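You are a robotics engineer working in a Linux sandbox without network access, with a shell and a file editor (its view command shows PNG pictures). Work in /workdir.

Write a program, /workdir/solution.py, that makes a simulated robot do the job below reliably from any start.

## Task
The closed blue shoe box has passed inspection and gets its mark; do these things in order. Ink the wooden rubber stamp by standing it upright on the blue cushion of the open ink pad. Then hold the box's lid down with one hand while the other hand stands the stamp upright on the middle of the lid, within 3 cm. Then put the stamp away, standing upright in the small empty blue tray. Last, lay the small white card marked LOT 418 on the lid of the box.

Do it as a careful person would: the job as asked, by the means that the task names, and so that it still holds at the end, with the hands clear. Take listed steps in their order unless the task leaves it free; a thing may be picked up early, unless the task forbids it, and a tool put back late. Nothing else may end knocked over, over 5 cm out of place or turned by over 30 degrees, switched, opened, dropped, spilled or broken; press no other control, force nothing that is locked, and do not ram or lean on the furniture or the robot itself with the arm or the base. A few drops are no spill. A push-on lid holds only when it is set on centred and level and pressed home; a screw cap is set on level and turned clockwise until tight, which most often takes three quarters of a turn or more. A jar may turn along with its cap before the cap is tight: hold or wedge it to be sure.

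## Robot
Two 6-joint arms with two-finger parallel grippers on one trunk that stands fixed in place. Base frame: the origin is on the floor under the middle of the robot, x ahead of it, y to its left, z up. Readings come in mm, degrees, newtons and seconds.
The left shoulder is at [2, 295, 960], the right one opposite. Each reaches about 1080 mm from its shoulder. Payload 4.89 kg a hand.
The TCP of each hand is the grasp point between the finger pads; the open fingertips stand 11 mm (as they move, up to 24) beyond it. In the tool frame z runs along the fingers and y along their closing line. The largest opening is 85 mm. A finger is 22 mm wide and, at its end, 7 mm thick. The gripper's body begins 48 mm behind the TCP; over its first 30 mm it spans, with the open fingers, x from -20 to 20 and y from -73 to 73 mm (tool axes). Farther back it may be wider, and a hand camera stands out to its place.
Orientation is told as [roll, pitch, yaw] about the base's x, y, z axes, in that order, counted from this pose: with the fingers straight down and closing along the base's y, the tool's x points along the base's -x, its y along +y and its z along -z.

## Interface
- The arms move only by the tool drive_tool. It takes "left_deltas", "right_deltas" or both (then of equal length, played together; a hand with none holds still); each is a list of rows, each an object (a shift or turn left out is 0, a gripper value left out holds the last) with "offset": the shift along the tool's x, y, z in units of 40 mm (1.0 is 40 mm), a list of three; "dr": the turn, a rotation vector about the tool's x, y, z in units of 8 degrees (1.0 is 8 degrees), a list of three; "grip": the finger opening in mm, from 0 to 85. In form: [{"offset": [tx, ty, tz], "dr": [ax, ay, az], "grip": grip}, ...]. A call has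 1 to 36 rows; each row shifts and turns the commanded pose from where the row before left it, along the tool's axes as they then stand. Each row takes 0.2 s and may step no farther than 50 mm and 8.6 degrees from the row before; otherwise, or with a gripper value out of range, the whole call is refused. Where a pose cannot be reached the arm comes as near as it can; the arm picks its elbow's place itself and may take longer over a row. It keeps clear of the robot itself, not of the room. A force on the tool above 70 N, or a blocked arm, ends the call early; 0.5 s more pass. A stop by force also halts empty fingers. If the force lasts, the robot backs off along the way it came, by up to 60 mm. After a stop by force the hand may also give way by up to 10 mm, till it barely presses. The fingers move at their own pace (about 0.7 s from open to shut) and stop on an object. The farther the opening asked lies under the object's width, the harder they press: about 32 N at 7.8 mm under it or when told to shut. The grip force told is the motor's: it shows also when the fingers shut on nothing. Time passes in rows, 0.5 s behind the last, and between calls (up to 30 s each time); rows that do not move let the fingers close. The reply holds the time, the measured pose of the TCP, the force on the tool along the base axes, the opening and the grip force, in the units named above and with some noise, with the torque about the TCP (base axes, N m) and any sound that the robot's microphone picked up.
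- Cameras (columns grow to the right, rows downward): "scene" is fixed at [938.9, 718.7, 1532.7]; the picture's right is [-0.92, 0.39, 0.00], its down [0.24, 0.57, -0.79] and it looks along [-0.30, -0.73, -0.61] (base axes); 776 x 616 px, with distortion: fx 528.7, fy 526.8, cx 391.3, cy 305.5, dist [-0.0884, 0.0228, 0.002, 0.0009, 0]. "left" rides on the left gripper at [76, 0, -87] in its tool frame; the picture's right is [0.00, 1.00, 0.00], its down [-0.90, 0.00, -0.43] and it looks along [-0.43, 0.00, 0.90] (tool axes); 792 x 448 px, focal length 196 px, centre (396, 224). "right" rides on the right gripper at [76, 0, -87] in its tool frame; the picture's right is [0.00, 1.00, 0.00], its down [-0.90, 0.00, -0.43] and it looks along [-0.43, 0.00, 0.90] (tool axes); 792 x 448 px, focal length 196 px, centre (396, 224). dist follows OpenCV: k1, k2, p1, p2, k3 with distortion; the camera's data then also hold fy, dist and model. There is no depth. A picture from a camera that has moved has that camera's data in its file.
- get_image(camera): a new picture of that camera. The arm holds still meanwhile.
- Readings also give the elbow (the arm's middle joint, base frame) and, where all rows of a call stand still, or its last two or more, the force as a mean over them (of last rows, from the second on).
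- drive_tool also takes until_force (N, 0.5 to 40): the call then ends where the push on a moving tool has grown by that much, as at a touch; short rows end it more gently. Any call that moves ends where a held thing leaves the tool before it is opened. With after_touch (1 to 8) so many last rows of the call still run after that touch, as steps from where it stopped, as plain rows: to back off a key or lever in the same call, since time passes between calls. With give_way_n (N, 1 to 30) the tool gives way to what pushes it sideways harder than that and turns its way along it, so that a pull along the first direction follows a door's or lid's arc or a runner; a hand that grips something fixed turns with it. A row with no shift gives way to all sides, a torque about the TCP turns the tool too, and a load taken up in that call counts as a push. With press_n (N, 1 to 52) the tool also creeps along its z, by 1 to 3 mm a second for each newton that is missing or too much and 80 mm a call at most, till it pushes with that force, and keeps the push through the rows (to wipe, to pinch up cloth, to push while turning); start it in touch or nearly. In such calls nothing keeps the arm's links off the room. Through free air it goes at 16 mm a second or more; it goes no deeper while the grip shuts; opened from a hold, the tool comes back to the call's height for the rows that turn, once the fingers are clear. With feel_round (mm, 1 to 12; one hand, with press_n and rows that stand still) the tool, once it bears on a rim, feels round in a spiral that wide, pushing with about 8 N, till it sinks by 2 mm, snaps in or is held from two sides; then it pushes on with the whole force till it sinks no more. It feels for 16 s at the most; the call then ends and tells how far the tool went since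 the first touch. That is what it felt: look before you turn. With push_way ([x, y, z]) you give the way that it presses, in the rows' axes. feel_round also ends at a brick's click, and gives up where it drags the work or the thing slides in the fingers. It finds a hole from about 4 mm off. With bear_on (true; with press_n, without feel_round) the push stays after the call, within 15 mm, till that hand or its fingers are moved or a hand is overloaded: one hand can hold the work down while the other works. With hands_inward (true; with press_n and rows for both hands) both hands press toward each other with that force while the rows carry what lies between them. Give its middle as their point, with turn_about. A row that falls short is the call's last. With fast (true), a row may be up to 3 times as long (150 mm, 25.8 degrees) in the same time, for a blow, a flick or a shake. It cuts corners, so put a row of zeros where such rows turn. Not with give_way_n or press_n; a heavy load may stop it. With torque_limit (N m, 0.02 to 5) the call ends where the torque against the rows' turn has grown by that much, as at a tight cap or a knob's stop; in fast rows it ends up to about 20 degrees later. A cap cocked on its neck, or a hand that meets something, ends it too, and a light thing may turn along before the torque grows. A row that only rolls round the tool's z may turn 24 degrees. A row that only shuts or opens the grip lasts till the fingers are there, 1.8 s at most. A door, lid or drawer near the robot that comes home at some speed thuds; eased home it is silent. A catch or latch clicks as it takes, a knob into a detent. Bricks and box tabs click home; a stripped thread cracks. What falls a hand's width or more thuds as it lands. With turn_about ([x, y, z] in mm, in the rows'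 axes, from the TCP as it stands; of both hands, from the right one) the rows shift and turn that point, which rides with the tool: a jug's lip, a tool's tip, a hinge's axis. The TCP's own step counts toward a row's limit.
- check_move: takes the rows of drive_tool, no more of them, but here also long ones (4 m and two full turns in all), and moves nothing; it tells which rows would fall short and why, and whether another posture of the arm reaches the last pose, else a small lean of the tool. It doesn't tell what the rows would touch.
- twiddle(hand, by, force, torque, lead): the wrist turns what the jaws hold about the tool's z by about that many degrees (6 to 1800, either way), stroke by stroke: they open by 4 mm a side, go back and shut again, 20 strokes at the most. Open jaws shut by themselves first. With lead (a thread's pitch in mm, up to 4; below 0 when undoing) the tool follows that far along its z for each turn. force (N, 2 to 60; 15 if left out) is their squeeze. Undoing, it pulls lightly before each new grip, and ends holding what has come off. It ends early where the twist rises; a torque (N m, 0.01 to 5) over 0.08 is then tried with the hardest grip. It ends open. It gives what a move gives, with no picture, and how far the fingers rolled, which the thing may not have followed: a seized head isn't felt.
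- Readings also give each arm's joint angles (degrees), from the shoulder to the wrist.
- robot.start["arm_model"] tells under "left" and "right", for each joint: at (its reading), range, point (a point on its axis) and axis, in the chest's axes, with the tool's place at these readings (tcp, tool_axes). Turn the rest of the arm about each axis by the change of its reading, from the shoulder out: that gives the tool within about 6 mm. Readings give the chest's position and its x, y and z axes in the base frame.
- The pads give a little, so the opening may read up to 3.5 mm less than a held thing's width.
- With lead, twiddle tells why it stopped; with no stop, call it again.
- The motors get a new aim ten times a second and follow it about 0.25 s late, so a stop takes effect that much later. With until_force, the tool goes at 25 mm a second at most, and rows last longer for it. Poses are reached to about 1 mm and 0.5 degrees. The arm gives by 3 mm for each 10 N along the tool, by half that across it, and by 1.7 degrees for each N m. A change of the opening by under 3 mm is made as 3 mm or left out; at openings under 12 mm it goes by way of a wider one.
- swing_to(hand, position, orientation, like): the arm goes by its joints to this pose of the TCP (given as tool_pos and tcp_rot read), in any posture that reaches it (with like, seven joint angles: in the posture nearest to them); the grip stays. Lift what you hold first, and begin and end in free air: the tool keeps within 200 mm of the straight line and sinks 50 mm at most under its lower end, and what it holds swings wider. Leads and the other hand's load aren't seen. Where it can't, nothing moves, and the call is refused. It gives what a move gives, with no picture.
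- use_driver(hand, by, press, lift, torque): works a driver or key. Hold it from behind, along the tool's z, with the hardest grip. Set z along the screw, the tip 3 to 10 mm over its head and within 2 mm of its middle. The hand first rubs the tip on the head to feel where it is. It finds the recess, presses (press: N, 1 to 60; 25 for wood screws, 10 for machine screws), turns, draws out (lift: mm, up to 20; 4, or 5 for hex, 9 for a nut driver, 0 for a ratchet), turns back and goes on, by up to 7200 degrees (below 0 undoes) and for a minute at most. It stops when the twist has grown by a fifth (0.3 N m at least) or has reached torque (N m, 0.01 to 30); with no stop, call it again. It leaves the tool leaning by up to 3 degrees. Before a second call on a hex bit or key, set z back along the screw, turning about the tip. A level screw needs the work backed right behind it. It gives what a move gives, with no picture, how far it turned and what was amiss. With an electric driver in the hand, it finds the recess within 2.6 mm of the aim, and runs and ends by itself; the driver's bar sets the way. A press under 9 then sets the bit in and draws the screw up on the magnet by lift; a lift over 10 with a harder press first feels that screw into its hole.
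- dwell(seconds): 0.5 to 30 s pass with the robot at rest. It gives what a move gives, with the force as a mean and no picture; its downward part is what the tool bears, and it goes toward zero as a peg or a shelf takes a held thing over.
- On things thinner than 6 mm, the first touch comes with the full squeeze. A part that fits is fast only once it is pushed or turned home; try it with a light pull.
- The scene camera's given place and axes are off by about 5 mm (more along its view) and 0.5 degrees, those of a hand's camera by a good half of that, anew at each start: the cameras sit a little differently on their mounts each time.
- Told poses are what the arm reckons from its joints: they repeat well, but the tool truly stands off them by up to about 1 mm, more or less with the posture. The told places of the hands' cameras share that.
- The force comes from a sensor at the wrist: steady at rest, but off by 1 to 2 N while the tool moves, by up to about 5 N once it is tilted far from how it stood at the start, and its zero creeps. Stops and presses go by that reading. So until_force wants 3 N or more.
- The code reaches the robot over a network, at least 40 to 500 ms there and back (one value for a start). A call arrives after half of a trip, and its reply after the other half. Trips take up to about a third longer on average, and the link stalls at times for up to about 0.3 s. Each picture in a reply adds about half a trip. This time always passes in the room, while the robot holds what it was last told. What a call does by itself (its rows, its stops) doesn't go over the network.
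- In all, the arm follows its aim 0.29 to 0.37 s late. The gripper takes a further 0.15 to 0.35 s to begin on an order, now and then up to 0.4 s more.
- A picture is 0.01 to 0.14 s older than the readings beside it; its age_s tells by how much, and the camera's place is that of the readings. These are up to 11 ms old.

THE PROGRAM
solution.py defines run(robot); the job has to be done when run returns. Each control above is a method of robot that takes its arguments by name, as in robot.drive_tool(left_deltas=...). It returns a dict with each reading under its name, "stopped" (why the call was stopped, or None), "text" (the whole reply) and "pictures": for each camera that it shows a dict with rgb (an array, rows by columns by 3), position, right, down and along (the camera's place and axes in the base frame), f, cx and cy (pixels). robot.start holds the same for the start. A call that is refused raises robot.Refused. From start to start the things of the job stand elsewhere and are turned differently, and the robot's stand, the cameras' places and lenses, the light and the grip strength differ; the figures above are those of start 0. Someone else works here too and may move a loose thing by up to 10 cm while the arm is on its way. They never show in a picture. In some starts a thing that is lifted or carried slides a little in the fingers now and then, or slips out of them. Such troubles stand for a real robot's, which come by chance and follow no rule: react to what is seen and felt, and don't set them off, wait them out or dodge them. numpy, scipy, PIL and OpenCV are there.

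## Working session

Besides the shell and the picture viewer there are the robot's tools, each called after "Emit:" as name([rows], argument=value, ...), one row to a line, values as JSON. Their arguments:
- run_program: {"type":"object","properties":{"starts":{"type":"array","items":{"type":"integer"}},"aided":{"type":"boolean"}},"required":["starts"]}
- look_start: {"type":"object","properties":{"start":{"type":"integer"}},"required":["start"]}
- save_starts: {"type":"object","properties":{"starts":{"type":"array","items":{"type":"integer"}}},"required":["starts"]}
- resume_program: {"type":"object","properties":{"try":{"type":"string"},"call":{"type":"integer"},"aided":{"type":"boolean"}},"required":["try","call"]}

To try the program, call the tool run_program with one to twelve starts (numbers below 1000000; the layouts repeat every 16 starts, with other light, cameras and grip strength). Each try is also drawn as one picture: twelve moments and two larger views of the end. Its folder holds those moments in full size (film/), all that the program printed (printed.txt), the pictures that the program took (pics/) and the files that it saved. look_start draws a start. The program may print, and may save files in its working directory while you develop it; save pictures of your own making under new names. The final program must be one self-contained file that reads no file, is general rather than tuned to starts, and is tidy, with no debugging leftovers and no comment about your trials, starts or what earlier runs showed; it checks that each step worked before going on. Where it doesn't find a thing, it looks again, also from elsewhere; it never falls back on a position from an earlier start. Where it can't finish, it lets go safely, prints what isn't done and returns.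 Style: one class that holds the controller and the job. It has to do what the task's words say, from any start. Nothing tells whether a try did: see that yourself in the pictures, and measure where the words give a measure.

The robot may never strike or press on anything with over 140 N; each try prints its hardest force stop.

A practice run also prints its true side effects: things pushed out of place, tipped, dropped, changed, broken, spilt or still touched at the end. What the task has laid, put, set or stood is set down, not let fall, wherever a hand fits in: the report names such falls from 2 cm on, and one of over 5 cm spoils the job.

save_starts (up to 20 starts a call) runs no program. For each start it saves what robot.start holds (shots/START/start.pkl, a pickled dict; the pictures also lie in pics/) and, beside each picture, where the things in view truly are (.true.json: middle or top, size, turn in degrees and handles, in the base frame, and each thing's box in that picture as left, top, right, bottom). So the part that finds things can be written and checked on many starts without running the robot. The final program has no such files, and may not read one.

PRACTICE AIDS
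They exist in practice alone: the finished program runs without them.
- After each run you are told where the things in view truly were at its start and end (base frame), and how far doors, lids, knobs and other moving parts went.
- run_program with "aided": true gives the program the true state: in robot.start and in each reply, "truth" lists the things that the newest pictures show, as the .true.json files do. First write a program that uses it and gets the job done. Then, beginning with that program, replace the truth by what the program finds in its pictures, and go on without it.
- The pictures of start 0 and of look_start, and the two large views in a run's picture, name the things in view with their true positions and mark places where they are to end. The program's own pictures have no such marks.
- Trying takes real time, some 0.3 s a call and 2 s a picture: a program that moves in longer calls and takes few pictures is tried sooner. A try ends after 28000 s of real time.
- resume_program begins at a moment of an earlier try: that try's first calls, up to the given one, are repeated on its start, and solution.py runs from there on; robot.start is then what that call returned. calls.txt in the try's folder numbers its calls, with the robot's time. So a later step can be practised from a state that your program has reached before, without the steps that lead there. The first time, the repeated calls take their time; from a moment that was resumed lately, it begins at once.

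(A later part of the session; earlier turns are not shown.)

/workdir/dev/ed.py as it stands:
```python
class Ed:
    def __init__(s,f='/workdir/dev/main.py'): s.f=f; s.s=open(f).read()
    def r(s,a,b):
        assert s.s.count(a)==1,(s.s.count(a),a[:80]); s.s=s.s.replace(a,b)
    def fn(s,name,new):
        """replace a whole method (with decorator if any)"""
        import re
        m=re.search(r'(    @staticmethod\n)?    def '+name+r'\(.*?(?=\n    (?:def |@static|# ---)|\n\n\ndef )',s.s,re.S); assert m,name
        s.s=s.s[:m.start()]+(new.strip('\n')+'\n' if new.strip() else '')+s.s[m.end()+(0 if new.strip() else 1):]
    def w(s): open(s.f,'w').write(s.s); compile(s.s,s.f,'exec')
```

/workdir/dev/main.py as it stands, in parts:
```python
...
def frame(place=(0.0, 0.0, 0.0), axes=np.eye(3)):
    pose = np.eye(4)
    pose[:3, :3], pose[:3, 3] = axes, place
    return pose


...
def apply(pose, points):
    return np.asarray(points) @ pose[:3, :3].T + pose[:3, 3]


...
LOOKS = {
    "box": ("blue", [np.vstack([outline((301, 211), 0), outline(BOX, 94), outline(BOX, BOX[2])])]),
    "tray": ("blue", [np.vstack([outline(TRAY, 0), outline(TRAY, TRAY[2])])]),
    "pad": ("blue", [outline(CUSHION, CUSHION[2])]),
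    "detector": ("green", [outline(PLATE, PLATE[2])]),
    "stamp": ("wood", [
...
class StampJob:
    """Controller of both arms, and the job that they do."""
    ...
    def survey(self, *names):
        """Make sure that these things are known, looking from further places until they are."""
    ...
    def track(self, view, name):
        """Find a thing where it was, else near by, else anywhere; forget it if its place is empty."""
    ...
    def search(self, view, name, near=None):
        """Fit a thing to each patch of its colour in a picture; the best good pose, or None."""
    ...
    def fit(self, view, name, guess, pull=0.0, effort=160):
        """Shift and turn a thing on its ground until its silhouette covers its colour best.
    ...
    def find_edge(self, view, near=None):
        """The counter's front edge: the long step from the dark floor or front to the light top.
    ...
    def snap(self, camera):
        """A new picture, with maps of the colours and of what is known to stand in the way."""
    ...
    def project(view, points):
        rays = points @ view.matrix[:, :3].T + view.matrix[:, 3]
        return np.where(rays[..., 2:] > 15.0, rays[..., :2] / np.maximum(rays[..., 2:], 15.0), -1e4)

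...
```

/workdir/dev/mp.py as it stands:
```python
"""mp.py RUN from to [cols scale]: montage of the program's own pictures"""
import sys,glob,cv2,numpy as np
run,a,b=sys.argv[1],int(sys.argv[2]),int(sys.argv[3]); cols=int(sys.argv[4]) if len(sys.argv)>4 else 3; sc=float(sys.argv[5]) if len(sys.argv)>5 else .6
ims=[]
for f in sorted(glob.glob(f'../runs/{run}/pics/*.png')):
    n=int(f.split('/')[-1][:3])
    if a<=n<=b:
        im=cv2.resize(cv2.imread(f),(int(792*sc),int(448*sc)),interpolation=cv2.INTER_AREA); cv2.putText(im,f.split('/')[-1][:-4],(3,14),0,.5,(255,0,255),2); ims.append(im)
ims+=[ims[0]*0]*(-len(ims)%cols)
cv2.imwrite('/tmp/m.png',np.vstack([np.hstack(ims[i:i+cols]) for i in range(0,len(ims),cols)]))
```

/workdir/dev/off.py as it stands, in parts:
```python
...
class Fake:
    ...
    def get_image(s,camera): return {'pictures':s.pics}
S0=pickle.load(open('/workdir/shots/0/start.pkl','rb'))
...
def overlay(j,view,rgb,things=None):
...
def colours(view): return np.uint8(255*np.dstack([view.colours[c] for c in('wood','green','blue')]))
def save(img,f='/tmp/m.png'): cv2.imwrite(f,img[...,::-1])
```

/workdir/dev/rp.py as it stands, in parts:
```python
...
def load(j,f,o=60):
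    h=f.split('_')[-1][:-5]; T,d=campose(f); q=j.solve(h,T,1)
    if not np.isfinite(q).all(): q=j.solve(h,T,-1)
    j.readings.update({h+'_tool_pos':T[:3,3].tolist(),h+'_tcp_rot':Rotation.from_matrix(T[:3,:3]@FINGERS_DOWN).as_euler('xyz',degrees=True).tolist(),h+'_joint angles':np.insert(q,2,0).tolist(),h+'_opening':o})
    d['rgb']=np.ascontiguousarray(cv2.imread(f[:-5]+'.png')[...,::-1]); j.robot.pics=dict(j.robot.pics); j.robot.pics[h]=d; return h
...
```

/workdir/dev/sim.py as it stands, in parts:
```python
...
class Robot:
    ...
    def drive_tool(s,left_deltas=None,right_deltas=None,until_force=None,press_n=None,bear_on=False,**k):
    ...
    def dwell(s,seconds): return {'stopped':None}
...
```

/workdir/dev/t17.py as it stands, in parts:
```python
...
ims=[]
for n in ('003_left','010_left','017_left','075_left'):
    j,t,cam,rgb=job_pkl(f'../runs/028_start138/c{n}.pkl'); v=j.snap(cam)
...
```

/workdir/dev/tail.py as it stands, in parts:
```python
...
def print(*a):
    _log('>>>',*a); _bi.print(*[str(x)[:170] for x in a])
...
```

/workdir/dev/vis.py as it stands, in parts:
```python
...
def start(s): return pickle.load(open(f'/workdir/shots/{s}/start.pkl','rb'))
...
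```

Emit:
run_program(starts=[138,124,71,64], aided=true)

```text
start 138: the program ran to its end; ended at 247 s after 123 calls; force stops 0; side effects: none; picture: runs/030_start138/film.png
truly, at the start (base frame, mm): rubber stamp middle [753.0, 262.0, 899.0], turned 0.0 degrees; ink pad top [970.0, 127.0, 874.0], turned 65.0 degrees; box lid middle [875.0, -250.0, 972.0], turned -101.0 degrees; sachet tray top [1024.0, 409.0, 863.0], turned -68.0 degrees; inspection card middle [787.0, 33.0, 860.0], turned 100.0 degrees
truly, at the end (base frame, mm): rubber stamp middle [1027.0, 415.0, 903.0], turned 123.0 degrees; ink pad top [970.0, 127.0, 874.0], turned 65.0 degrees; box lid middle [875.0, -250.0, 972.0], turned -101.0 degrees; sachet tray top [1024.0, 409.0, 863.0], turned -68.0 degrees; inspection card middle [879.0, -246.0, 990.0], turned 90.0 degrees; shoe box middle [875.0, -250.0, 923.0], turned -101.0 degrees
truly, parts that move: spray bottle trigger turns from 0 (shut) to 20 (open) degrees: -0 at the start, -0 to -0 on the way, -0 at the end; left bench cupboard door turns from 0 (shut) to 108 (open) degrees: 0 at the start, 0 to 0 on the way, 0 at the end; top packing bench drawer slides from 0 (shut) to 495 (open) mm: 0 at the start, 0 to 0 on the way, 0 at the end
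done: inking the stamp
done: stamping the lid
done: putting the stamp away
done: laying the card on the lid
truth: ['ink pad 3mm tilt0', 'box lid 12mm tilt0', 'sachet tray 7mm tilt0']

start 124: the program ran to its end; ended at 310 s after 141 calls; force stops 0; side effects: none; picture: runs/030_start124/film.png
truly, at the start (base frame, mm): rubber stamp middle [721.0, 125.0, 899.0], turned 0.0 degrees; ink pad top [856.0, 0.0, 874.0], turned -112.0 degrees; box lid middle [772.0, -341.0, 972.0], turned -160.0 degrees; sachet tray top [655.0, 309.0, 863.0], turned -28.0 degrees; inspection card middle [677.0, -23.0, 860.0], turned 70.0 degrees; sachet tray middle [655.0, 309.0, 875.0], turned 62.0 degrees; shoe box middle [772.0, -341.0, 923.0], turned -160.0 degrees
truly, at the end (base frame, mm): rubber stamp middle [656.0, 305.0, 903.0], turned -93.0 degrees; ink pad top [856.0, 0.0, 874.0], turned -112.0 degrees; box lid middle [772.0, -341.0, 972.0], turned -160.0 degrees; sachet tray top [655.0, 309.0, 863.0], turned -29.0 degrees; inspection card middle [767.0, -346.0, 990.0], turned 76.0 degrees; shoe box middle [772.0, -341.0, 923.0], turned -160.0 degrees; sachet tray middle [655.0, 309.0, 875.0], turned 61.0 degrees
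truly, parts that move: spray bottle trigger turns from 0 (shut) to 20 (open) degrees: -0 at the start, -0 to -0 on the way, -0 at the end; detector switch turns from 0 (shut) to 90 (open) degrees: 0 at the start, 0 to 0 on the way, 0 at the end; top packing bench drawer slides from 0 (shut) to 495 (open) mm: 0 at the start, 0 to 0 on the way, 0 at the end; left bench cupboard door turns from 0 (shut) to 108 (open) degrees: 0 at the start, 0 to 0 on the way, 0 at the end
done: inking the stamp
done: stamping the lid
done: putting the stamp away
laying the card on the lid: the card has moved
done: laying the card on the lid
truth: ['ink pad 5mm tilt0', 'box lid 7mm tilt0', 'sachet tray 4mm tilt0']

start 71: the program ran to its end; ended at 338 s after 167 calls; force stops 0; side effects: stamp tipped; picture: runs/030_start71/film.png
truly, at the start (base frame, mm): rubber stamp middle [776.0, 102.0, 899.0], turned 0.0 degrees; ink pad top [888.0, 40.0, 874.0], turned -168.0 degrees; box lid middle [710.0, -366.0, 972.0], turned -136.0 degrees; sachet tray top [979.0, 275.0, 863.0], turned -17.0 degrees; inspection card middle [717.0, -91.0, 860.0], turned 160.0 degrees; shoe box middle [710.0, -366.0, 923.0], turned -136.0 degrees
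truly, at the end (base frame, mm): rubber stamp middle [902.0, -124.0, 876.0], turned 91.0 degrees; ink pad top [888.0, 40.0, 874.0], turned -167.0 degrees; box lid middle [710.0, -366.0, 972.0], turned -136.0 degrees; sachet tray top [979.0, 275.0, 863.0], turned -17.0 degrees; inspection card middle [717.0, -91.0, 860.0], turned 160.0 degrees; shoe box middle [710.0, -366.0, 923.0], turned -136.0 degrees
truly, parts that move: spray bottle trigger turns from 0 (shut) to 20 (open) degrees: -0 at the start, -0 to -0 on the way, -0 at the end
done: inking the stamp
stamping the lid: stopped in row 15 (right hand): the held thing left the tool; the commanded pose is now the measured one
stamping the lid: the fingers did not close on the knob
stamping the lid: stopped in row 4 (right hand): the held thing left the tool; the commanded pose is now the measured one
stamping the lid: the fingers did not close on the knob
stamping the lid: the fingers did not close on the knob
stamping the lid: the fingers did not close on the knob
stamping the lid: stopped in row 3 (right hand): the held thing left the tool; the commanded pose is now the measured one
stamping the lid: the fingers did not close on the knob
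stamping the lid: stopped in row 4 (right hand): the held thing left the tool; the commanded pose is now the measured one
stamping the lid: the fingers did not close on the knob
stamping the lid: the fingers did not close on the knob
stamping the lid: the fingers did not close on the knob
not done: stamping the lid, putting the stamp away, laying the card on the lid
truth: ['ink pad 2mm tilt0']

start 64: the program ran to its end; ended at 264 s after 117 calls; force stops 0; side effects: none; picture: runs/030_start64/film.png
truly, at the start (base frame, mm): rubber stamp middle [894.0, 282.0, 899.0], turned 0.0 degrees; ink pad top [962.0, 57.0, 874.0], turned 36.0 degrees; box lid middle [755.0, -243.0, 972.0], turned 98.0 degrees; sachet tray top [709.0, 269.0, 863.0], turned -161.0 degrees; inspection card middle [702.0, -4.0, 860.0], turned -93.0 degrees; shoe box middle [755.0, -243.0, 923.0], turned 98.0 degrees
truly, at the end (base frame, mm): rubber stamp middle [708.0, 275.0, 903.0], turned 50.0 degrees; ink pad top [962.0, 57.0, 874.0], turned 36.0 degrees; box lid middle [755.0, -243.0, 972.0], turned 98.0 degrees; sachet tray top [709.0, 269.0, 863.0], turned -161.0 degrees; inspection card middle [756.0, -248.0, 990.0], turned -91.0 degrees; shoe box middle [755.0, -243.0, 923.0], turned 98.0 degrees; sachet tray middle [709.0, 269.0, 875.0], turned -71.0 degrees
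truly, parts that move: spray bottle trigger turns from 0 (shut) to 20 (open) degrees: -0 at the start, -0 to -0 on the way, -0 at the end; left bench cupboard door turns from 0 (shut) to 108 (open) degrees: 0 at the start, 0 to 0 on the way, 0 at the end
done: inking the stamp
done: stamping the lid
done: putting the stamp away
done: laying the card on the lid
truth: ['ink pad 3mm tilt0', 'box lid 1mm tilt0', 'sachet tray 6mm tilt0']
```

```bash
cd /workdir/dev; cp main.py main_031.py; cp main.py ../solution.py
```

```text
(no output)
```

Emit:
run_program(starts=[142,143,144,145,146,147,148,149,150,151,152,153])

```text
start 142: the program ran to its end; ended at 291 s after 112 calls; force stops 0; side effects: none; picture: runs/031_start142/film.png
truly, at the start (base frame, mm): rubber stamp middle [782.0, 62.0, 899.0], turned 0.0 degrees; ink pad top [929.0, 52.0, 874.0], turned -113.0 degrees; box lid middle [758.0, -236.0, 972.0], turned 47.0 degrees; sachet tray top [976.0, 341.0, 863.0], turned -69.0 degrees; inspection card middle [675.0, 144.0, 860.0], turned 116.0 degrees; shoe box middle [758.0, -236.0, 923.0], turned 47.0 degrees
truly, at the end (base frame, mm): rubber stamp middle [973.0, 344.0, 903.0], turned 76.0 degrees; ink pad top [929.0, 52.0, 874.0], turned -113.0 degrees; box lid middle [758.0, -236.0, 972.0], turned 47.0 degrees; sachet tray top [976.0, 341.0, 863.0], turned -69.0 degrees; inspection card middle [756.0, -229.0, 990.0], turned 101.0 degrees; shoe box middle [758.0, -236.0, 923.0], turned 47.0 degrees
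truly, parts that move: spray bottle trigger turns from 0 (shut) to 20 (open) degrees: -0 at the start, -0 to -0 on the way, -0 at the end; left bench cupboard door turns from 0 (shut) to 108 (open) degrees: 0 at the start, 0 to 0 on the way, 0 at the end
done: inking the stamp
done: stamping the lid
done: putting the stamp away
done: laying the card on the lid

start 143: the program ran to its end; ended at 249 s after 115 calls; force stops 0; side effects: none; picture: runs/031_start143/film.png
truly, at the start (base frame, mm): rubber stamp middle [753.0, 117.0, 899.0], turned 0.0 degrees; ink pad top [922.0, 85.0, 874.0], turned 24.0 degrees; box lid middle [779.0, -200.0, 972.0], turned -88.0 degrees; sachet tray top [791.0, 346.0, 863.0], turned -79.0 degrees; inspection card middle [720.0, 50.0, 860.0], turned 0.0 degrees; shoe box middle [779.0, -200.0, 923.0], turned -88.0 degrees
truly, at the end (base frame, mm): rubber stamp middle [793.0, 344.0, 903.0], turned 43.0 degrees; ink pad top [921.0, 85.0, 874.0], turned 24.0 degrees; box lid middle [779.0, -200.0, 972.0], turned -88.0 degrees; sachet tray top [791.0, 346.0, 863.0], turned -79.0 degrees; inspection card middle [782.0, -201.0, 990.0], turned -3.0 degrees; shoe box middle [779.0, -200.0, 923.0], turned -88.0 degrees
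truly, parts that move: spray bottle trigger turns from 0 (shut) to 20 (open) degrees: -0 at the start, -0 to -0 on the way, -0 at the end; left bench cupboard door turns from 0 (shut) to 108 (open) degrees: 0 at the start, 0 to 0 on the way, 0 at the end
done: inking the stamp
done: stamping the lid
done: putting the stamp away
done: laying the card on the lid

start 144: the program ran to its end; ended at 307 s after 125 calls; force stops 0; side effects: none; picture: runs/031_start144/film.png
truly, at the start (base frame, mm): rubber stamp middle [894.0, 282.0, 899.0], turned 0.0 degrees; ink pad top [962.0, 57.0, 874.0], turned 36.0 degrees; box lid middle [755.0, -243.0, 972.0], turned 98.0 degrees; sachet tray top [709.0, 269.0, 863.0], turned -161.0 degrees; inspection card middle [702.0, -4.0, 860.0], turned -93.0 degrees; shoe box middle [755.0, -243.0, 923.0], turned 98.0 degrees; sachet tray middle [709.0, 269.0, 875.0], turned -71.0 degrees
truly, at the end (base frame, mm): rubber stamp middle [708.0, 270.0, 903.0], turned 42.0 degrees; ink pad top [962.0, 57.0, 874.0], turned 36.0 degrees; box lid middle [755.0, -243.0, 972.0], turned 98.0 degrees; sachet tray top [709.0, 269.0, 863.0], turned -161.0 degrees; inspection card middle [755.0, -234.0, 990.0], turned -90.0 degrees; shoe box middle [755.0, -243.0, 923.0], turned 98.0 degrees; sachet tray middle [709.0, 269.0, 875.0], turned -71.0 degrees
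truly, parts that move: spray bottle trigger turns from 0 (shut) to 20 (open) degrees: -0 at the start, -0 to -0 on the way, -0 at the end; top packing bench drawer slides from 0 (shut) to 495 (open) mm: 0 at the start, 0 to 0 on the way, 0 at the end; left bench cupboard door turns from 0 (shut) to 108 (open) degrees: 0 at the start, 0 to 0 on the way, 0 at the end
done: inking the stamp
done: stamping the lid
done: putting the stamp away
done: laying the card on the lid

start 145: the program ran to its end; ended at 308 s after 141 calls; force stops 0; side effects: none; picture: runs/031_start145/film.png
truly, at the start (base frame, mm): rubber stamp middle [814.0, 200.0, 899.0], turned 0.0 degrees; ink pad top [945.0, 52.0, 874.0], turned -41.0 degrees; box lid middle [777.0, -208.0, 972.0], turned 172.0 degrees; sachet tray top [953.0, 357.0, 863.0], turned 135.0 degrees; inspection card middle [676.0, 143.0, 860.0], turned -20.0 degrees
truly, at the end (base frame, mm): rubber stamp middle [950.0, 351.0, 903.0], turned -22.0 degrees; ink pad top [945.0, 52.0, 874.0], turned -41.0 degrees; box lid middle [777.0, -208.0, 972.0], turned 172.0 degrees; sachet tray top [953.0, 357.0, 863.0], turned 135.0 degrees; inspection card middle [776.0, -212.0, 990.0], turned -21.0 degrees; shoe box middle [777.0, -208.0, 923.0], turned 172.0 degrees
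truly, parts that move: spray bottle trigger turns from 0 (shut) to 20 (open) degrees: -0 at the start, -0 to -0 on the way, -0 at the end; left bench cupboard door turns from 0 (shut) to 108 (open) degrees: 0 at the start, 0 to 0 on the way, 0 at the end; top packing bench drawer slides from 0 (shut) to 495 (open) mm: 0 at the start, 0 to 0 on the way, 0 at the end
done: inking the stamp
done: stamping the lid
done: putting the stamp away
laying the card on the lid: the card has moved
done: laying the card on the lid

start 146: the program ran to its end; ended at 222 s after 111 calls; force stops 0; side effects: none; picture: runs/031_start146/film.png
truly, at the start (base frame, mm): rubber stamp middle [746.0, 203.0, 899.0], turned 0.0 degrees; ink pad top [893.0, 99.0, 874.0], turned -134.0 degrees; box lid middle [755.0, -217.0, 972.0], turned 0.0 degrees; sachet tray top [842.0, 332.0, 863.0], turned -68.0 degrees; inspection card middle [613.0, 167.0, 860.0], turned -98.0 degrees
truly, at the end (base frame, mm): rubber stamp middle [845.0, 333.0, 903.0], turned 60.0 degrees; ink pad top [893.0, 99.0, 874.0], turned -134.0 degrees; box lid middle [755.0, -217.0, 972.0], turned 0.0 degrees; sachet tray top [842.0, 332.0, 863.0], turned -68.0 degrees; inspection card middle [753.0, -215.0, 990.0], turned -110.0 degrees; shoe box middle [755.0, -217.0, 923.0], turned 0.0 degrees
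truly, parts that move: spray bottle trigger turns from 0 (shut) to 20 (open) degrees: -0 at the start, -0 to -0 on the way, -0 at the end; left bench cupboard door turns from 0 (shut) to 108 (open) degrees: 0 at the start, 0 to 0 on the way, 0 at the end
done: inking the stamp
done: stamping the lid
done: putting the stamp away
done: laying the card on the lid

start 147: the program ran to its end; ended at 256 s after 120 calls; force stops 0; side effects: none; picture: runs/031_start147/film.png
truly, at the start (base frame, mm): rubber stamp middle [732.0, 31.0, 899.0], turned 0.0 degrees; ink pad top [936.0, 3.0, 874.0], turned -62.0 degrees; box lid middle [884.0, -306.0, 972.0], turned -93.0 degrees; sachet tray top [801.0, 263.0, 863.0], turned 57.0 degrees; inspection card middle [804.0, 17.0, 860.0], turned 91.0 degrees
truly, at the end (base frame, mm): rubber stamp middle [801.0, 263.0, 903.0], turned -20.0 degrees; ink pad top [936.0, 3.0, 874.0], turned -62.0 degrees; box lid middle [884.0, -306.0, 972.0], turned -93.0 degrees; sachet tray top [801.0, 263.0, 863.0], turned 57.0 degrees; inspection card middle [884.0, -312.0, 990.0], turned 90.0 degrees; shoe box middle [884.0, -306.0, 923.0], turned -93.0 degrees
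truly, parts that move: spray bottle trigger turns from 0 (shut) to 20 (open) degrees: -0 at the start, -0 to -0 on the way, -0 at the end; top packing bench drawer slides from 0 (shut) to 495 (open) mm: 0 at the start, 0 to 0 on the way, 0 at the end; left bench cupboard door turns from 0 (shut) to 108 (open) degrees: 0 at the start, 0 to 0 on the way, 0 at the end
inking the stamp: the stamp is out of reach
done: inking the stamp
done: stamping the lid
done: putting the stamp away
done: laying the card on the lid

start 148: the program ran to its end; ended at 292 s after 121 calls; force stops 0; side effects: none; picture: runs/031_start148/film.png
truly, at the start (base frame, mm): rubber stamp middle [711.0, 104.0, 899.0], turned 0.0 degrees; ink pad top [818.0, 1.0, 874.0], turned -114.0 degrees; box lid middle [749.0, -276.0, 972.0], turned -168.0 degrees; sachet tray top [979.0, 254.0, 863.0], turned 19.0 degrees; inspection card middle [684.0, -39.0, 860.0], turned 115.0 degrees; shoe box middle [749.0, -276.0, 923.0], turned -168.0 degrees
truly, at the end (base frame, mm): rubber stamp middle [982.0, 257.0, 903.0], turned 79.0 degrees; ink pad top [818.0, 1.0, 874.0], turned -114.0 degrees; box lid middle [749.0, -276.0, 972.0], turned -168.0 degrees; sachet tray top [979.0, 254.0, 863.0], turned 19.0 degrees; inspection card middle [748.0, -268.0, 990.0], turned 108.0 degrees; shoe box middle [749.0, -276.0, 923.0], turned -168.0 degrees
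truly, parts that move: spray bottle trigger turns from 0 (shut) to 20 (open) degrees: -0 at the start, -0 to -0 on the way, -0 at the end; left bench cupboard door turns from 0 (shut) to 108 (open) degrees: 0 at the start, 0 to 0 on the way, 0 at the end
done: inking the stamp
done: stamping the lid
done: putting the stamp away
done: laying the card on the lid

start 149: the program ran to its end; ended at 243 s after 120 calls; force stops 0; side effects: none; picture: runs/031_start149/film.png
truly, at the start (base frame, mm): rubber stamp middle [808.0, 171.0, 899.0], turned 0.0 degrees; ink pad top [927.0, 135.0, 874.0], turned -177.0 degrees; box lid middle [750.0, -327.0, 972.0], turned 102.0 degrees; sachet tray top [1036.0, 319.0, 863.0], turned 45.0 degrees; inspection card middle [748.0, -23.0, 860.0], turned 56.0 degrees
truly, at the end (base frame, mm): rubber stamp middle [1041.0, 326.0, 903.0], turned 7.0 degrees; ink pad top [927.0, 135.0, 874.0], turned -177.0 degrees; box lid middle [750.0, -327.0, 972.0], turned 102.0 degrees; sachet tray top [1036.0, 319.0, 863.0], turned 45.0 degrees; inspection card middle [769.0, -337.0, 990.0], turned 73.0 degrees; shoe box middle [750.0, -327.0, 923.0], turned 102.0 degrees
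truly, parts that move: spray bottle trigger turns from 0 (shut) to 20 (open) degrees: -0 at the start, -0 to -0 on the way, -0 at the end; left bench cupboard door turns from 0 (shut) to 108 (open) degrees: 0 at the start, 0 to 0 on the way, 0 at the end
done: inking the stamp
done: stamping the lid
done: putting the stamp away
laying the card on the lid: stopped in row 8 (right hand): the held thing left the tool; the commanded pose is now the measured one
done: laying the card on the lid

start 150: the program ran to its end; ended at 280 s after 119 calls; force stops 0; side effects: none; picture: runs/031_start150/film.png
truly, at the start (base frame, mm): rubber stamp middle [784.0, 163.0, 899.0], turned 0.0 degrees; ink pad top [899.0, 16.0, 874.0], turned -10.0 degrees; box lid middle [722.0, -229.0, 972.0], turned 27.0 degrees; sachet tray top [1013.0, 398.0, 863.0], turned 91.0 degrees; inspection card middle [730.0, 59.0, 860.0], turned -163.0 degrees; shoe box middle [722.0, -229.0, 923.0], turned 27.0 degrees
truly, at the end (base frame, mm): rubber stamp middle [1015.0, 401.0, 903.0], turned 37.0 degrees; ink pad top [899.0, 16.0, 874.0], turned -10.0 degrees; box lid middle [722.0, -229.0, 972.0], turned 27.0 degrees; sachet tray top [1013.0, 398.0, 863.0], turned 91.0 degrees; inspection card middle [721.0, -229.0, 990.0], turned -177.0 degrees; shoe box middle [722.0, -229.0, 923.0], turned 27.0 degrees
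truly, parts that move: spray bottle trigger turns from 0 (shut) to 20 (open) degrees: -0 at the start, -0 to -0 on the way, -0 at the end; left bench cupboard door turns from 0 (shut) to 108 (open) degrees: 0 at the start, 0 to 0 on the way, 0 at the end
done: inking the stamp
done: stamping the lid
done: putting the stamp away
done: laying the card on the lid

start 151: the program ran to its end; ended at 250 s after 119 calls; force stops 0; side effects: none; picture: runs/031_start151/film.png
truly, at the start (base frame, mm): rubber stamp middle [776.0, 102.0, 899.0], turned 0.0 degrees; ink pad top [888.0, 40.0, 874.0], turned -168.0 degrees; box lid middle [710.0, -366.0, 972.0], turned -136.0 degrees; sachet tray top [979.0, 275.0, 863.0], turned -17.0 degrees; inspection card middle [717.0, -91.0, 860.0], turned 160.0 degrees
truly, at the end (base frame, mm): rubber stamp middle [982.0, 283.0, 903.0], turned 55.0 degrees; ink pad top [888.0, 40.0, 874.0], turned -167.0 degrees; box lid middle [710.0, -366.0, 972.0], turned -136.0 degrees; sachet tray top [979.0, 275.0, 863.0], turned -17.0 degrees; inspection card middle [704.0, -362.0, 990.0], turned 168.0 degrees; shoe box middle [710.0, -366.0, 923.0], turned -136.0 degrees
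truly, parts that move: top packing bench drawer slides from 0 (shut) to 495 (open) mm: 0 at the start, 0 to 0 on the way, 0 at the end; spray bottle trigger turns from 0 (shut) to 20 (open) degrees: -0 at the start, -0 to -0 on the way, -0 at the end; second packing bench drawer slides from 0 (shut) to 495 (open) mm: 0 at the start, 0 to 0 on the way, 0 at the end; left bench cupboard door turns from 0 (shut) to 108 (open) degrees: 0 at the start, 0 to 0 on the way, 0 at the end
done: inking the stamp
done: stamping the lid
done: putting the stamp away
done: laying the card on the lid

start 152: the program ran to its end; ended at 269 s after 118 calls; force stops 0; side effects: none; picture: runs/031_start152/film.png
truly, at the start (base frame, mm): rubber stamp middle [723.0, 59.0, 899.0], turned 0.0 degrees; ink pad top [888.0, 15.0, 874.0], turned -121.0 degrees; box lid middle [799.0, -236.0, 972.0], turned 171.0 degrees; sachet tray top [776.0, 258.0, 863.0], turned 150.0 degrees; inspection card middle [630.0, -23.0, 860.0], turned 109.0 degrees
truly, at the end (base frame, mm): rubber stamp middle [775.0, 256.0, 903.0], turned 74.0 degrees; ink pad top [888.0, 15.0, 874.0], turned -121.0 degrees; box lid middle [799.0, -236.0, 972.0], turned 171.0 degrees; sachet tray top [776.0, 258.0, 863.0], turned 150.0 degrees; inspection card middle [795.0, -237.0, 990.0], turned 99.0 degrees; shoe box middle [799.0, -236.0, 923.0], turned 171.0 degrees; sachet tray middle [776.0, 258.0, 875.0], turned -120.0 degrees
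truly, parts that move: spray bottle trigger turns from 0 (shut) to 20 (open) degrees: -0 at the start, -0 to -0 on the way, -0 at the end; left bench cupboard door turns from 0 (shut) to 108 (open) degrees: 0 at the start, 0 to 0 on the way, 0 at the end
done: inking the stamp
done: stamping the lid
done: putting the stamp away
done: laying the card on the lid

start 153: the program ran to its end; ended at 524 s after 217 calls; force stops 0; side effects: none; picture: runs/031_start153/film.png
truly, at the start (base frame, mm): rubber stamp middle [712.0, 118.0, 899.0], turned 0.0 degrees; ink pad top [837.0, 51.0, 874.0], turned -96.0 degrees; box lid middle [710.0, -260.0, 972.0], turned -120.0 degrees; sachet tray top [812.0, 357.0, 864.0], turned -21.0 degrees; inspection card middle [641.0, 235.0, 860.0], turned 98.0 degrees; shoe box middle [710.0, -260.0, 923.0], turned -120.0 degrees
truly, at the end (base frame, mm): rubber stamp middle [811.0, 360.0, 904.0], turned 4.0 degrees; ink pad top [837.0, 51.0, 874.0], turned -96.0 degrees; box lid middle [709.0, -262.0, 972.0], turned -120.0 degrees; sachet tray top [812.0, 357.0, 864.0], turned -21.0 degrees; inspection card middle [716.0, -263.0, 990.0], turned 84.0 degrees; shoe box middle [709.0, -262.0, 923.0], turned -120.0 degrees
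truly, parts that move: spray bottle trigger turns from 0 (shut) to 20 (open) degrees: -0 at the start, -0 to -0 on the way, -0 at the end; left bench cupboard door turns from 0 (shut) to 108 (open) degrees: 0 at the start, 0 to 0 on the way, 0 at the end; top packing bench drawer slides from 0 (shut) to 495 (open) mm: 0 at the start, 0 to 0 on the way, 0 at the end
done: inking the stamp
done: stamping the lid
putting the stamp away: stopped in row 25 (left hand): the held thing left the tool; the commanded pose is now the measured one
putting the stamp away: stopped in row 6 (right hand): the held thing left the tool; the commanded pose is now the measured one
putting the stamp away: stopped in row 14 (right hand): the held thing left the tool; the commanded pose is now the measured one
done: putting the stamp away
done: laying the card on the lid
```

```bash
cd /workdir/dev; ./py verify.py $(ls ../runs | grep ^031_); cp /tmp/m.png /tmp/v.png; ./py mp.py 031_start147 1 14 3 0.66; cp /tmp/m.png /tmp/a.png; ls ../runs/031_start149/pics | grep png | tail -8; ./py mp.py 031_start149 135 160 3 0.66; cp /tmp/m.png /tmp/b.png
```

```text
031_start142 stamp off the lid middle by 8 mm (match 0.95)
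031_start143 stamp off the lid middle by 10 mm (match 0.95)
031_start144 stamp off the lid middle by 11 mm (match 0.94)
031_start145 stamp off the lid middle by 3 mm (match 0.94)
031_start146 stamp off the lid middle by 6 mm (match 0.96)
031_start147 stamp off the lid middle by 4 mm (match 0.96)
031_start148 stamp off the lid middle by 7 mm (match 0.95)
031_start149 stamp off the lid middle by 10 mm (match 0.96)
031_start150 stamp off the lid middle by 3 mm (match 0.95)
031_start151 stamp off the lid middle by 8 mm (match 0.94)
031_start152 stamp off the lid middle by 3 mm (match 0.96)
031_start153 stamp off the lid middle by 5 mm (match 0.93)
122_left.png
128_left.png
133_left.png
137_right.png
140_left.png
141_right.png
142_scene.png
146_right.png
```

View /tmp/v.png

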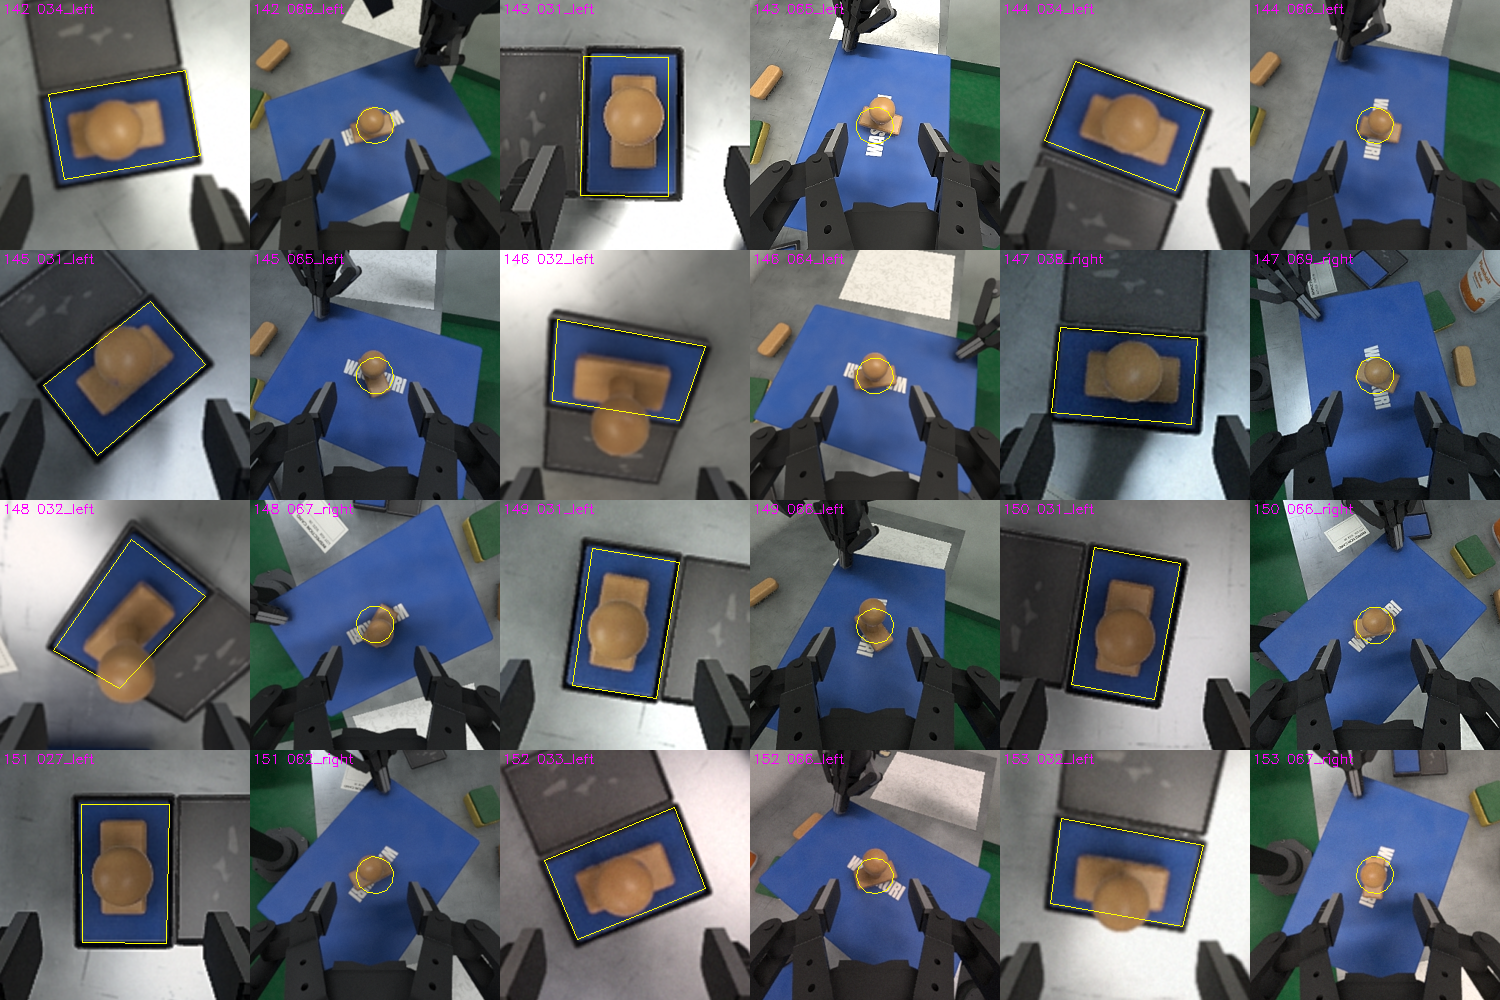

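View /tmp/a.png

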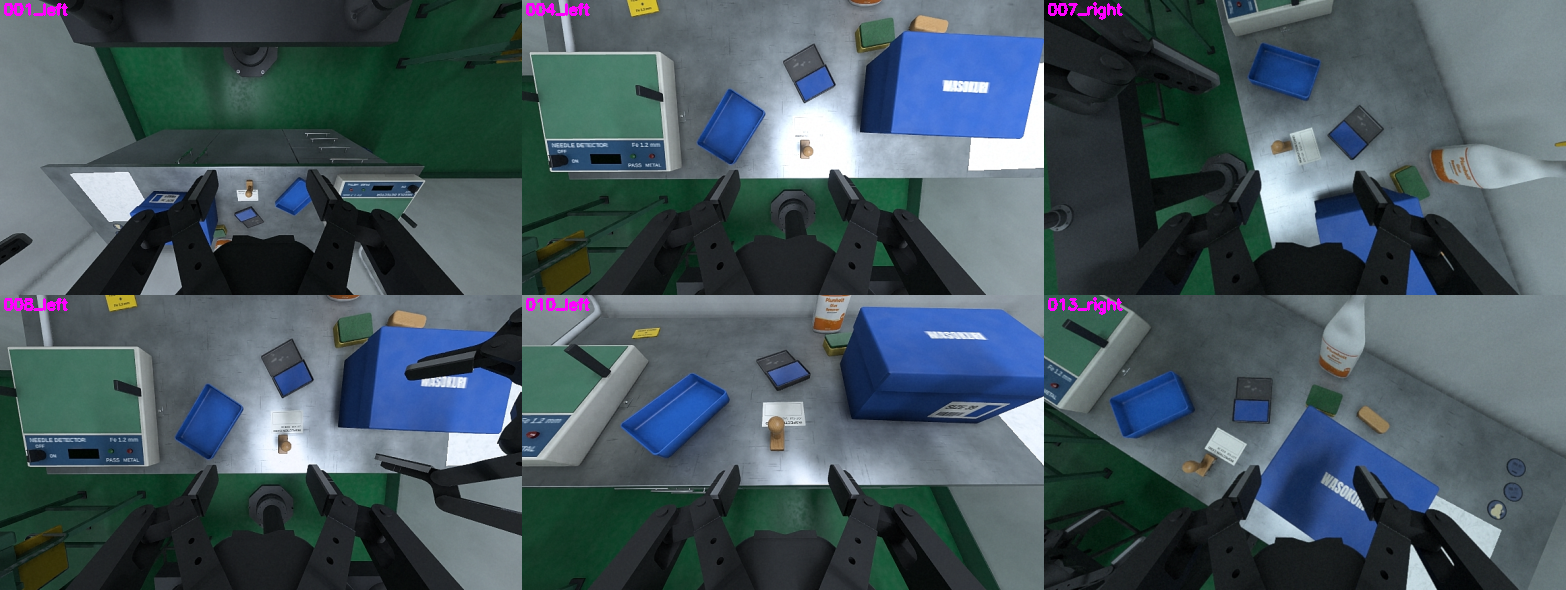

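View /tmp/b.png

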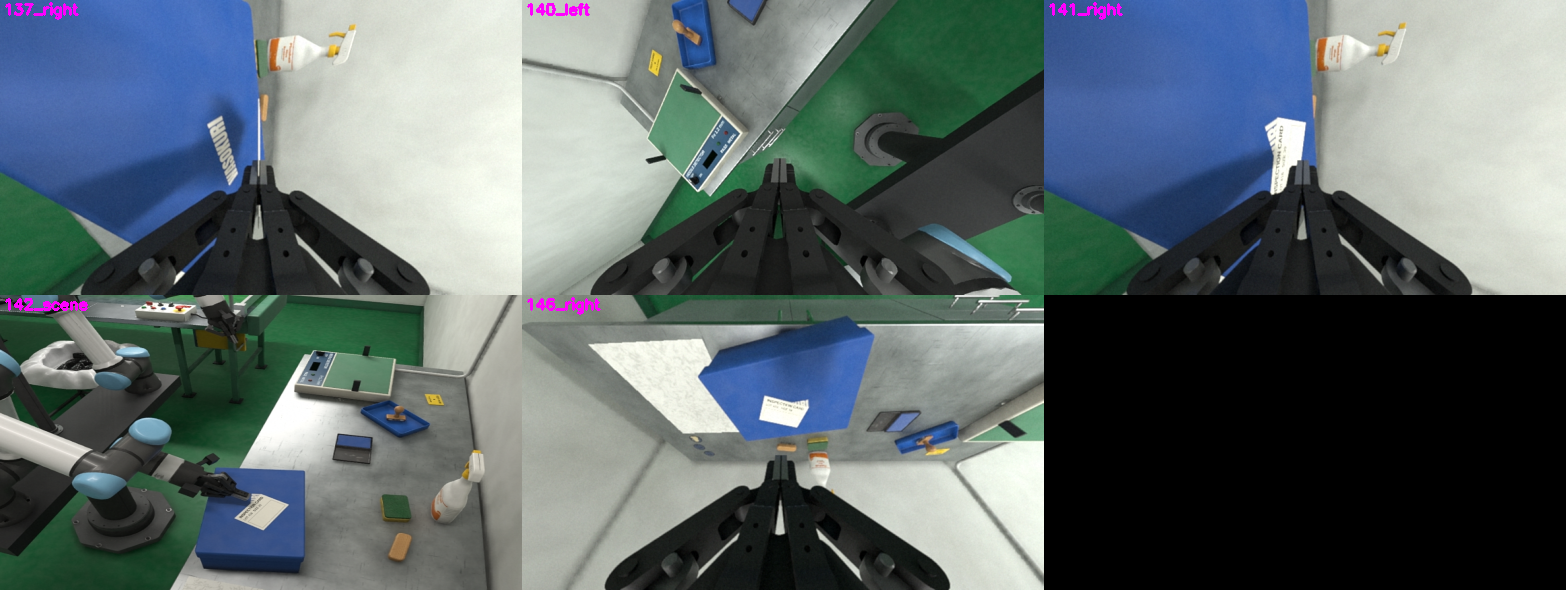

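```bash
cd /workdir/dev; tail -22 ../runs/031_start149/calls.txt; cat > ../solution.py <<'EOF'
import numpy as np
from scipy.spatial.transform import Rotation
def run(robot):
    def show(r):
        t=[x for x in r.get('truth',[]) if 'card' in x['name']]
        print(r.get('t'),r['right_tool_pos'],r['right_wrist_force'],r['right_opening'],r['stopped'],[(x['centre'],x.get('tilt')) for x in t])
    R=Rotation.from_euler('xyz',robot.start['right_tcp_rot'],degrees=True).as_matrix()@np.diag([-1,1,-1])
    for i in range(3):
        robot.dwell(seconds=2); show(robot.get_image(camera='right'))
    for i in range(7):
        r=robot.drive_tool(right_deltas=[{'offset':(-3*R[2]/40).tolist()}]); print(r['stopped']); show(robot.get_image(camera='right'))
EOF
```

```text
99 200.5 s drive_tool
100 204.5 s drive_tool
101 205.3 s drive_tool
102 205.3 s get_image
103 208.0 s drive_tool
104 209.1 s drive_tool
105 210.5 s drive_tool
106 212.8 s drive_tool
107 212.8 s get_image
108 215.9 s drive_tool
109 222.0 s drive_tool
110 222.1 s get_image
111 224.5 s drive_tool
112 226.0 s dwell
113 226.1 s get_image
114 227.3 s get_image
115 228.6 s get_image
116 232.3 s drive_tool
117 236.7 s swing_to
118 239.2 s drive_tool
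119 239.2 s get_image
120 243.2 s drive_tool
```

Emit:
resume_program(try="031_start149", call=110, aided=true)

```text
start 149: the program crashed; ended at 225 s after 2 calls; force stops 0; side effects: lot card is still touched; picture: runs/032_start149/film.png
truly, at the start (base frame, mm): rubber stamp middle [808.0, 171.0, 899.0], turned 0.0 degrees; ink pad top [927.0, 135.0, 874.0], turned -177.0 degrees; box lid middle [750.0, -327.0, 972.0], turned 102.0 degrees; sachet tray top [1036.0, 319.0, 863.0], turned 45.0 degrees; inspection card middle [748.0, -23.0, 860.0], turned 56.0 degrees
truly, at the end (base frame, mm): rubber stamp middle [1041.0, 326.0, 903.0], turned 7.0 degrees; ink pad top [927.0, 135.0, 874.0], turned -177.0 degrees; box lid middle [750.0, -327.0, 972.0], turned 102.0 degrees; sachet tray top [1036.0, 319.0, 863.0], turned 45.0 degrees; inspection card middle [743.0, -319.0, 1043.0], turned 57.0 degrees; shoe box middle [750.0, -327.0, 923.0], turned 102.0 degrees; tissue paper middle [830.0, -660.0, 860.0], its own corners [[655.0, -526.0, 860.0], [665.0, -806.0, 860.0], [1005.0, -794.0, 860.0], [995.0, -514.0, 860.0]], 100% lying open; nail brush middle [1090.0, -320.0, 877.0], turned -100.0 degrees; sponge middle [1070.0, -170.0, 876.0]
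truly, parts that move: spray bottle trigger turns from 0 (shut) to 20 (open) degrees: -0 at the start, -0 to -0 on the way, -0 at the end; top packing bench drawer slides from 0 (shut) to 495 (open) mm: 0 at the start, 0 to 0 on the way, 0 at the end; second packing bench drawer slides from 0 (shut) to 495 (open) mm: 0 at the start, 0 to 0 on the way, 0 at the end; left bench cupboard door turns from 0 (shut) to 108 (open) degrees: 0 at the start, 0 to 0 on the way, 0 at the end
Traceback (most recent call last):
  File "solution.py", line 9, in run
    robot.dwell(seconds=2); show(robot.get_image(camera='right'))
                            ~~~~^^^^^^^^^^^^^^^^^^^^^^^^^^^^^^^^^
  File "solution.py", line 6, in show
    print(r.get('t'),r['right_tool_pos'],r['right_wrist_force'],r['right_opening'],r['stopped'],[(x['centre'],x.get('tilt')) for x in t])
                     ~^^^^^^^^^^^^^^^^^^
KeyError: 'right_tool_pos'
```

```bash
cd /workdir/dev; cp main.py ../solution.py; cat > t28.py <<'EOF'
from off import *
ims=[]
j=StampJob(Fake(dict(S0))); j.current_balls=lambda h:np.array([[0,0,0,1.]])
for n in ('001_left','004_left','007_right','008_left','010_left','013_right'):
    f='../runs/031_start147/pics/'+n; c=json.load(open(f+'.json')); rgb=cv2.imread(f+'.png')[...,::-1]; j.robot.pics={'x':dict(c,rgb=rgb)}; v=j.snap('x')
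    if j.counter is None: j.counter=j.find_edge(v); continue
    for k in ('box','tray','pad'): j.track(v,k)
    P=j.search(v,'stamp')
    print(n,None if P is None else (apply(P,(0,0,39)).round(),P[2,2].round(2),round(j.fit(v,'stamp',P).match,2)), 'true fit',j.fit(v,'stamp',frame((732,31,860))).match)
    p=j.project(v,np.array([732,31,899.])).astype(int); o=overlay(j,v,rgb,{'stamp':P} if P is not None else {'box':j.things['box']})
    cut=lambda im:cv2.resize(im[p[1]-35:p[1]+35,p[0]-35:p[0]+35],None,fx=4,fy=4,interpolation=0)
    ims.append(np.vstack([cut(rgb),cut(o),cut(colours(v))]))
save(np.hstack(ims))
EOF
./py t28.py
```

```text
004_left (array([ 980., -169., 1013.]), np.float64(-0.31), np.float32(0.8)) true fit 0.7571393
007_right (array([734.,  28., 899.]), np.float64(1.0), np.float32(0.93)) true fit 0.9260661
008_left (array([730.,  30., 899.]), np.float64(1.0), np.float32(0.84)) true fit 0.84045196
010_left (array([730.,  30., 899.]), np.float64(1.0), np.float32(0.96)) true fit 0.9555458
013_right (array([730.,  30., 899.]), np.float64(1.0), np.float32(0.93)) true fit 0.93683344
```

View /tmp/m.png

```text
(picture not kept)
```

```bash
cd /workdir/dev; cmp main.py ../solution.py && echo "solution.py = main.py"; cmp main.py main_031.py && echo "main.py = main_031.py"
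cat > e34.py <<'EOF'
from ed import Ed
e=Ed()
e.r('''lambda: self.survey("detector"), tries=1)''','''lambda: self.survey(*LOOKS), tries=1)''')
e.w()
EOF
./py e34.py; diff main_031.py main.py
cat > probe.py <<'EOF'
import numpy as np
from scipy.spatial.transform import Rotation
def run(robot):
    def show(r):
        t=[x for x in robot.get_image(camera='right').get('truth',[]) if 'card' in x['name']]
        print(r.get('t'),r['right_tool_pos'],r['right_wrist_force'],r['right_opening'],(r['stopped'] or '')[:60],[(x['centre'],x.get('tilt')) for x in t])
    r=robot.dwell(seconds=0.5); show(r)
    R=Rotation.from_euler('xyz',r['right_tcp_rot'],degrees=True).as_matrix()@np.diag([-1,1,-1])
    for i in range(3): show(robot.dwell(seconds=2))
    for i in range(8): show(robot.drive_tool(right_deltas=[{'offset':(-3*R[2]/40).tolist()}]))
EOF
cp probe.py ../solution.py
```

```text
solution.py = main.py
main.py = main_031.py
176c176
<         self.persist("looking over the counter", lambda: self.survey("detector"), tries=1)
---
>         self.persist("looking over the counter", lambda: self.survey(*LOOKS), tries=1)
```

Emit:
resume_program(try="031_start149", call=110, aided=true)

```text
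start 149: the program ran to its end; ended at 239 s after 24 calls; force stops 0; side effects: lot card is still touched; picture: runs/033_start149/film.png
truly, at the start (base frame, mm): rubber stamp middle [808.0, 171.0, 899.0], turned 0.0 degrees; ink pad top [927.0, 135.0, 874.0], turned -177.0 degrees; box lid middle [750.0, -327.0, 972.0], turned 102.0 degrees; sachet tray top [1036.0, 319.0, 863.0], turned 45.0 degrees; inspection card middle [748.0, -23.0, 860.0], turned 56.0 degrees
truly, at the end (base frame, mm): rubber stamp middle [1041.0, 326.0, 903.0], turned 7.0 degrees; ink pad top [927.0, 135.0, 874.0], turned -177.0 degrees; box lid middle [750.0, -327.0, 972.0], turned 102.0 degrees; sachet tray top [1036.0, 319.0, 863.0], turned 45.0 degrees; inspection card middle [743.0, -319.0, 1019.0], turned 57.0 degrees; shoe box middle [750.0, -327.0, 923.0], turned 102.0 degrees; tissue paper middle [830.0, -660.0, 860.0], its own corners [[655.0, -526.0, 860.0], [665.0, -806.0, 860.0], [1005.0, -794.0, 860.0], [995.0, -514.0, 860.0]], 100% lying open; nail brush middle [1090.0, -320.0, 877.0], turned -100.0 degrees; sponge middle [1070.0, -170.0, 876.0]
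223.1 [712.1, -319.6, 1058.4] [-0.5, 3.9, 1.1] 0.5  [([743.0, -319.0, 1043.0], 26)]
225.8 [712.1, -319.6, 1058.5] [-0.4, 3.9, 1.5] 0.5  [([743.0, -319.0, 1043.0], 26)]
228.4 [712.1, -319.6, 1058.5] [-0.5, 3.9, 1.3] 0.5  [([743.0, -319.0, 1043.0], 26)]
231.0 [712.1, -319.6, 1058.5] [-0.7, 4.0, 1.5] 0.5  [([743.0, -319.0, 1043.0], 26)]
232.0 [711.9, -319.6, 1055.5] [0.0, 3.9, 1.3] 0.5  [([743.0, -319.0, 1040.0], 26)]
232.9 [711.9, -319.8, 1052.4] [-0.4, 3.8, 1.4] 0.5  [([743.0, -319.0, 1036.0], 26)]
233.8 [712.1, -319.8, 1049.5] [-0.3, 3.4, 1.8] 0.5  [([743.0, -319.0, 1033.0], 26)]
234.8 [711.9, -319.8, 1046.4] [-0.4, 3.5, 1.8] 0.5  [([743.0, -319.0, 1030.0], 26)]
235.7 [712.0, -319.9, 1043.3] [-0.5, 3.7, 1.8] 0.5  [([743.0, -319.0, 1027.0], 26)]
236.6 [711.9, -319.6, 1040.1] [-0.4, 3.6, 1.4] 0.5  [([743.0, -319.0, 1024.0], 26)]
237.6 [711.8, -319.9, 1036.9] [-0.6, 3.8, 1.6] 0.5  [([743.0, -319.0, 1021.0], 26)]
238.5 [712.0, -319.7, 1035.1] [-0.5, 3.5, 1.6] 0.5  [([743.0, -319.0, 1019.0], 26)]
```

```bash
cd /workdir/dev; cp main.py ../solution.py; cmp main.py ../solution.py && echo restored
```

```text
restored
```

```bash
cd /workdir/dev; ./py verify.py $(ls ../runs | grep ^027_ | grep -v start138); cp /tmp/m.png /tmp/v.png; ./py mp.py 031_start153 68 175 5 0.4; cp /tmp/m.png /tmp/a.png
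```

```text
027_start1000 stamp off the lid middle by 2 mm (match 0.95)
027_start122 stamp off the lid middle by 7 mm (match 0.94)
027_start123 stamp off the lid middle by 3 mm (match 0.95)
027_start124 stamp off the lid middle by 11 mm (match 0.94)
027_start125 stamp off the lid middle by 8 mm (match 0.95)
027_start139 stamp off the lid middle by 3 mm (match 0.95)
027_start140 stamp off the lid middle by 3 mm (match 0.94)
027_start141 stamp off the lid middle by 9 mm (match 0.94)
027_start2003 stamp off the lid middle by 3 mm (match 0.96)
027_start30005 stamp off the lid middle by 5 mm (match 0.94)
027_start400007 stamp off the lid middle by 4 mm (match 0.93)
```

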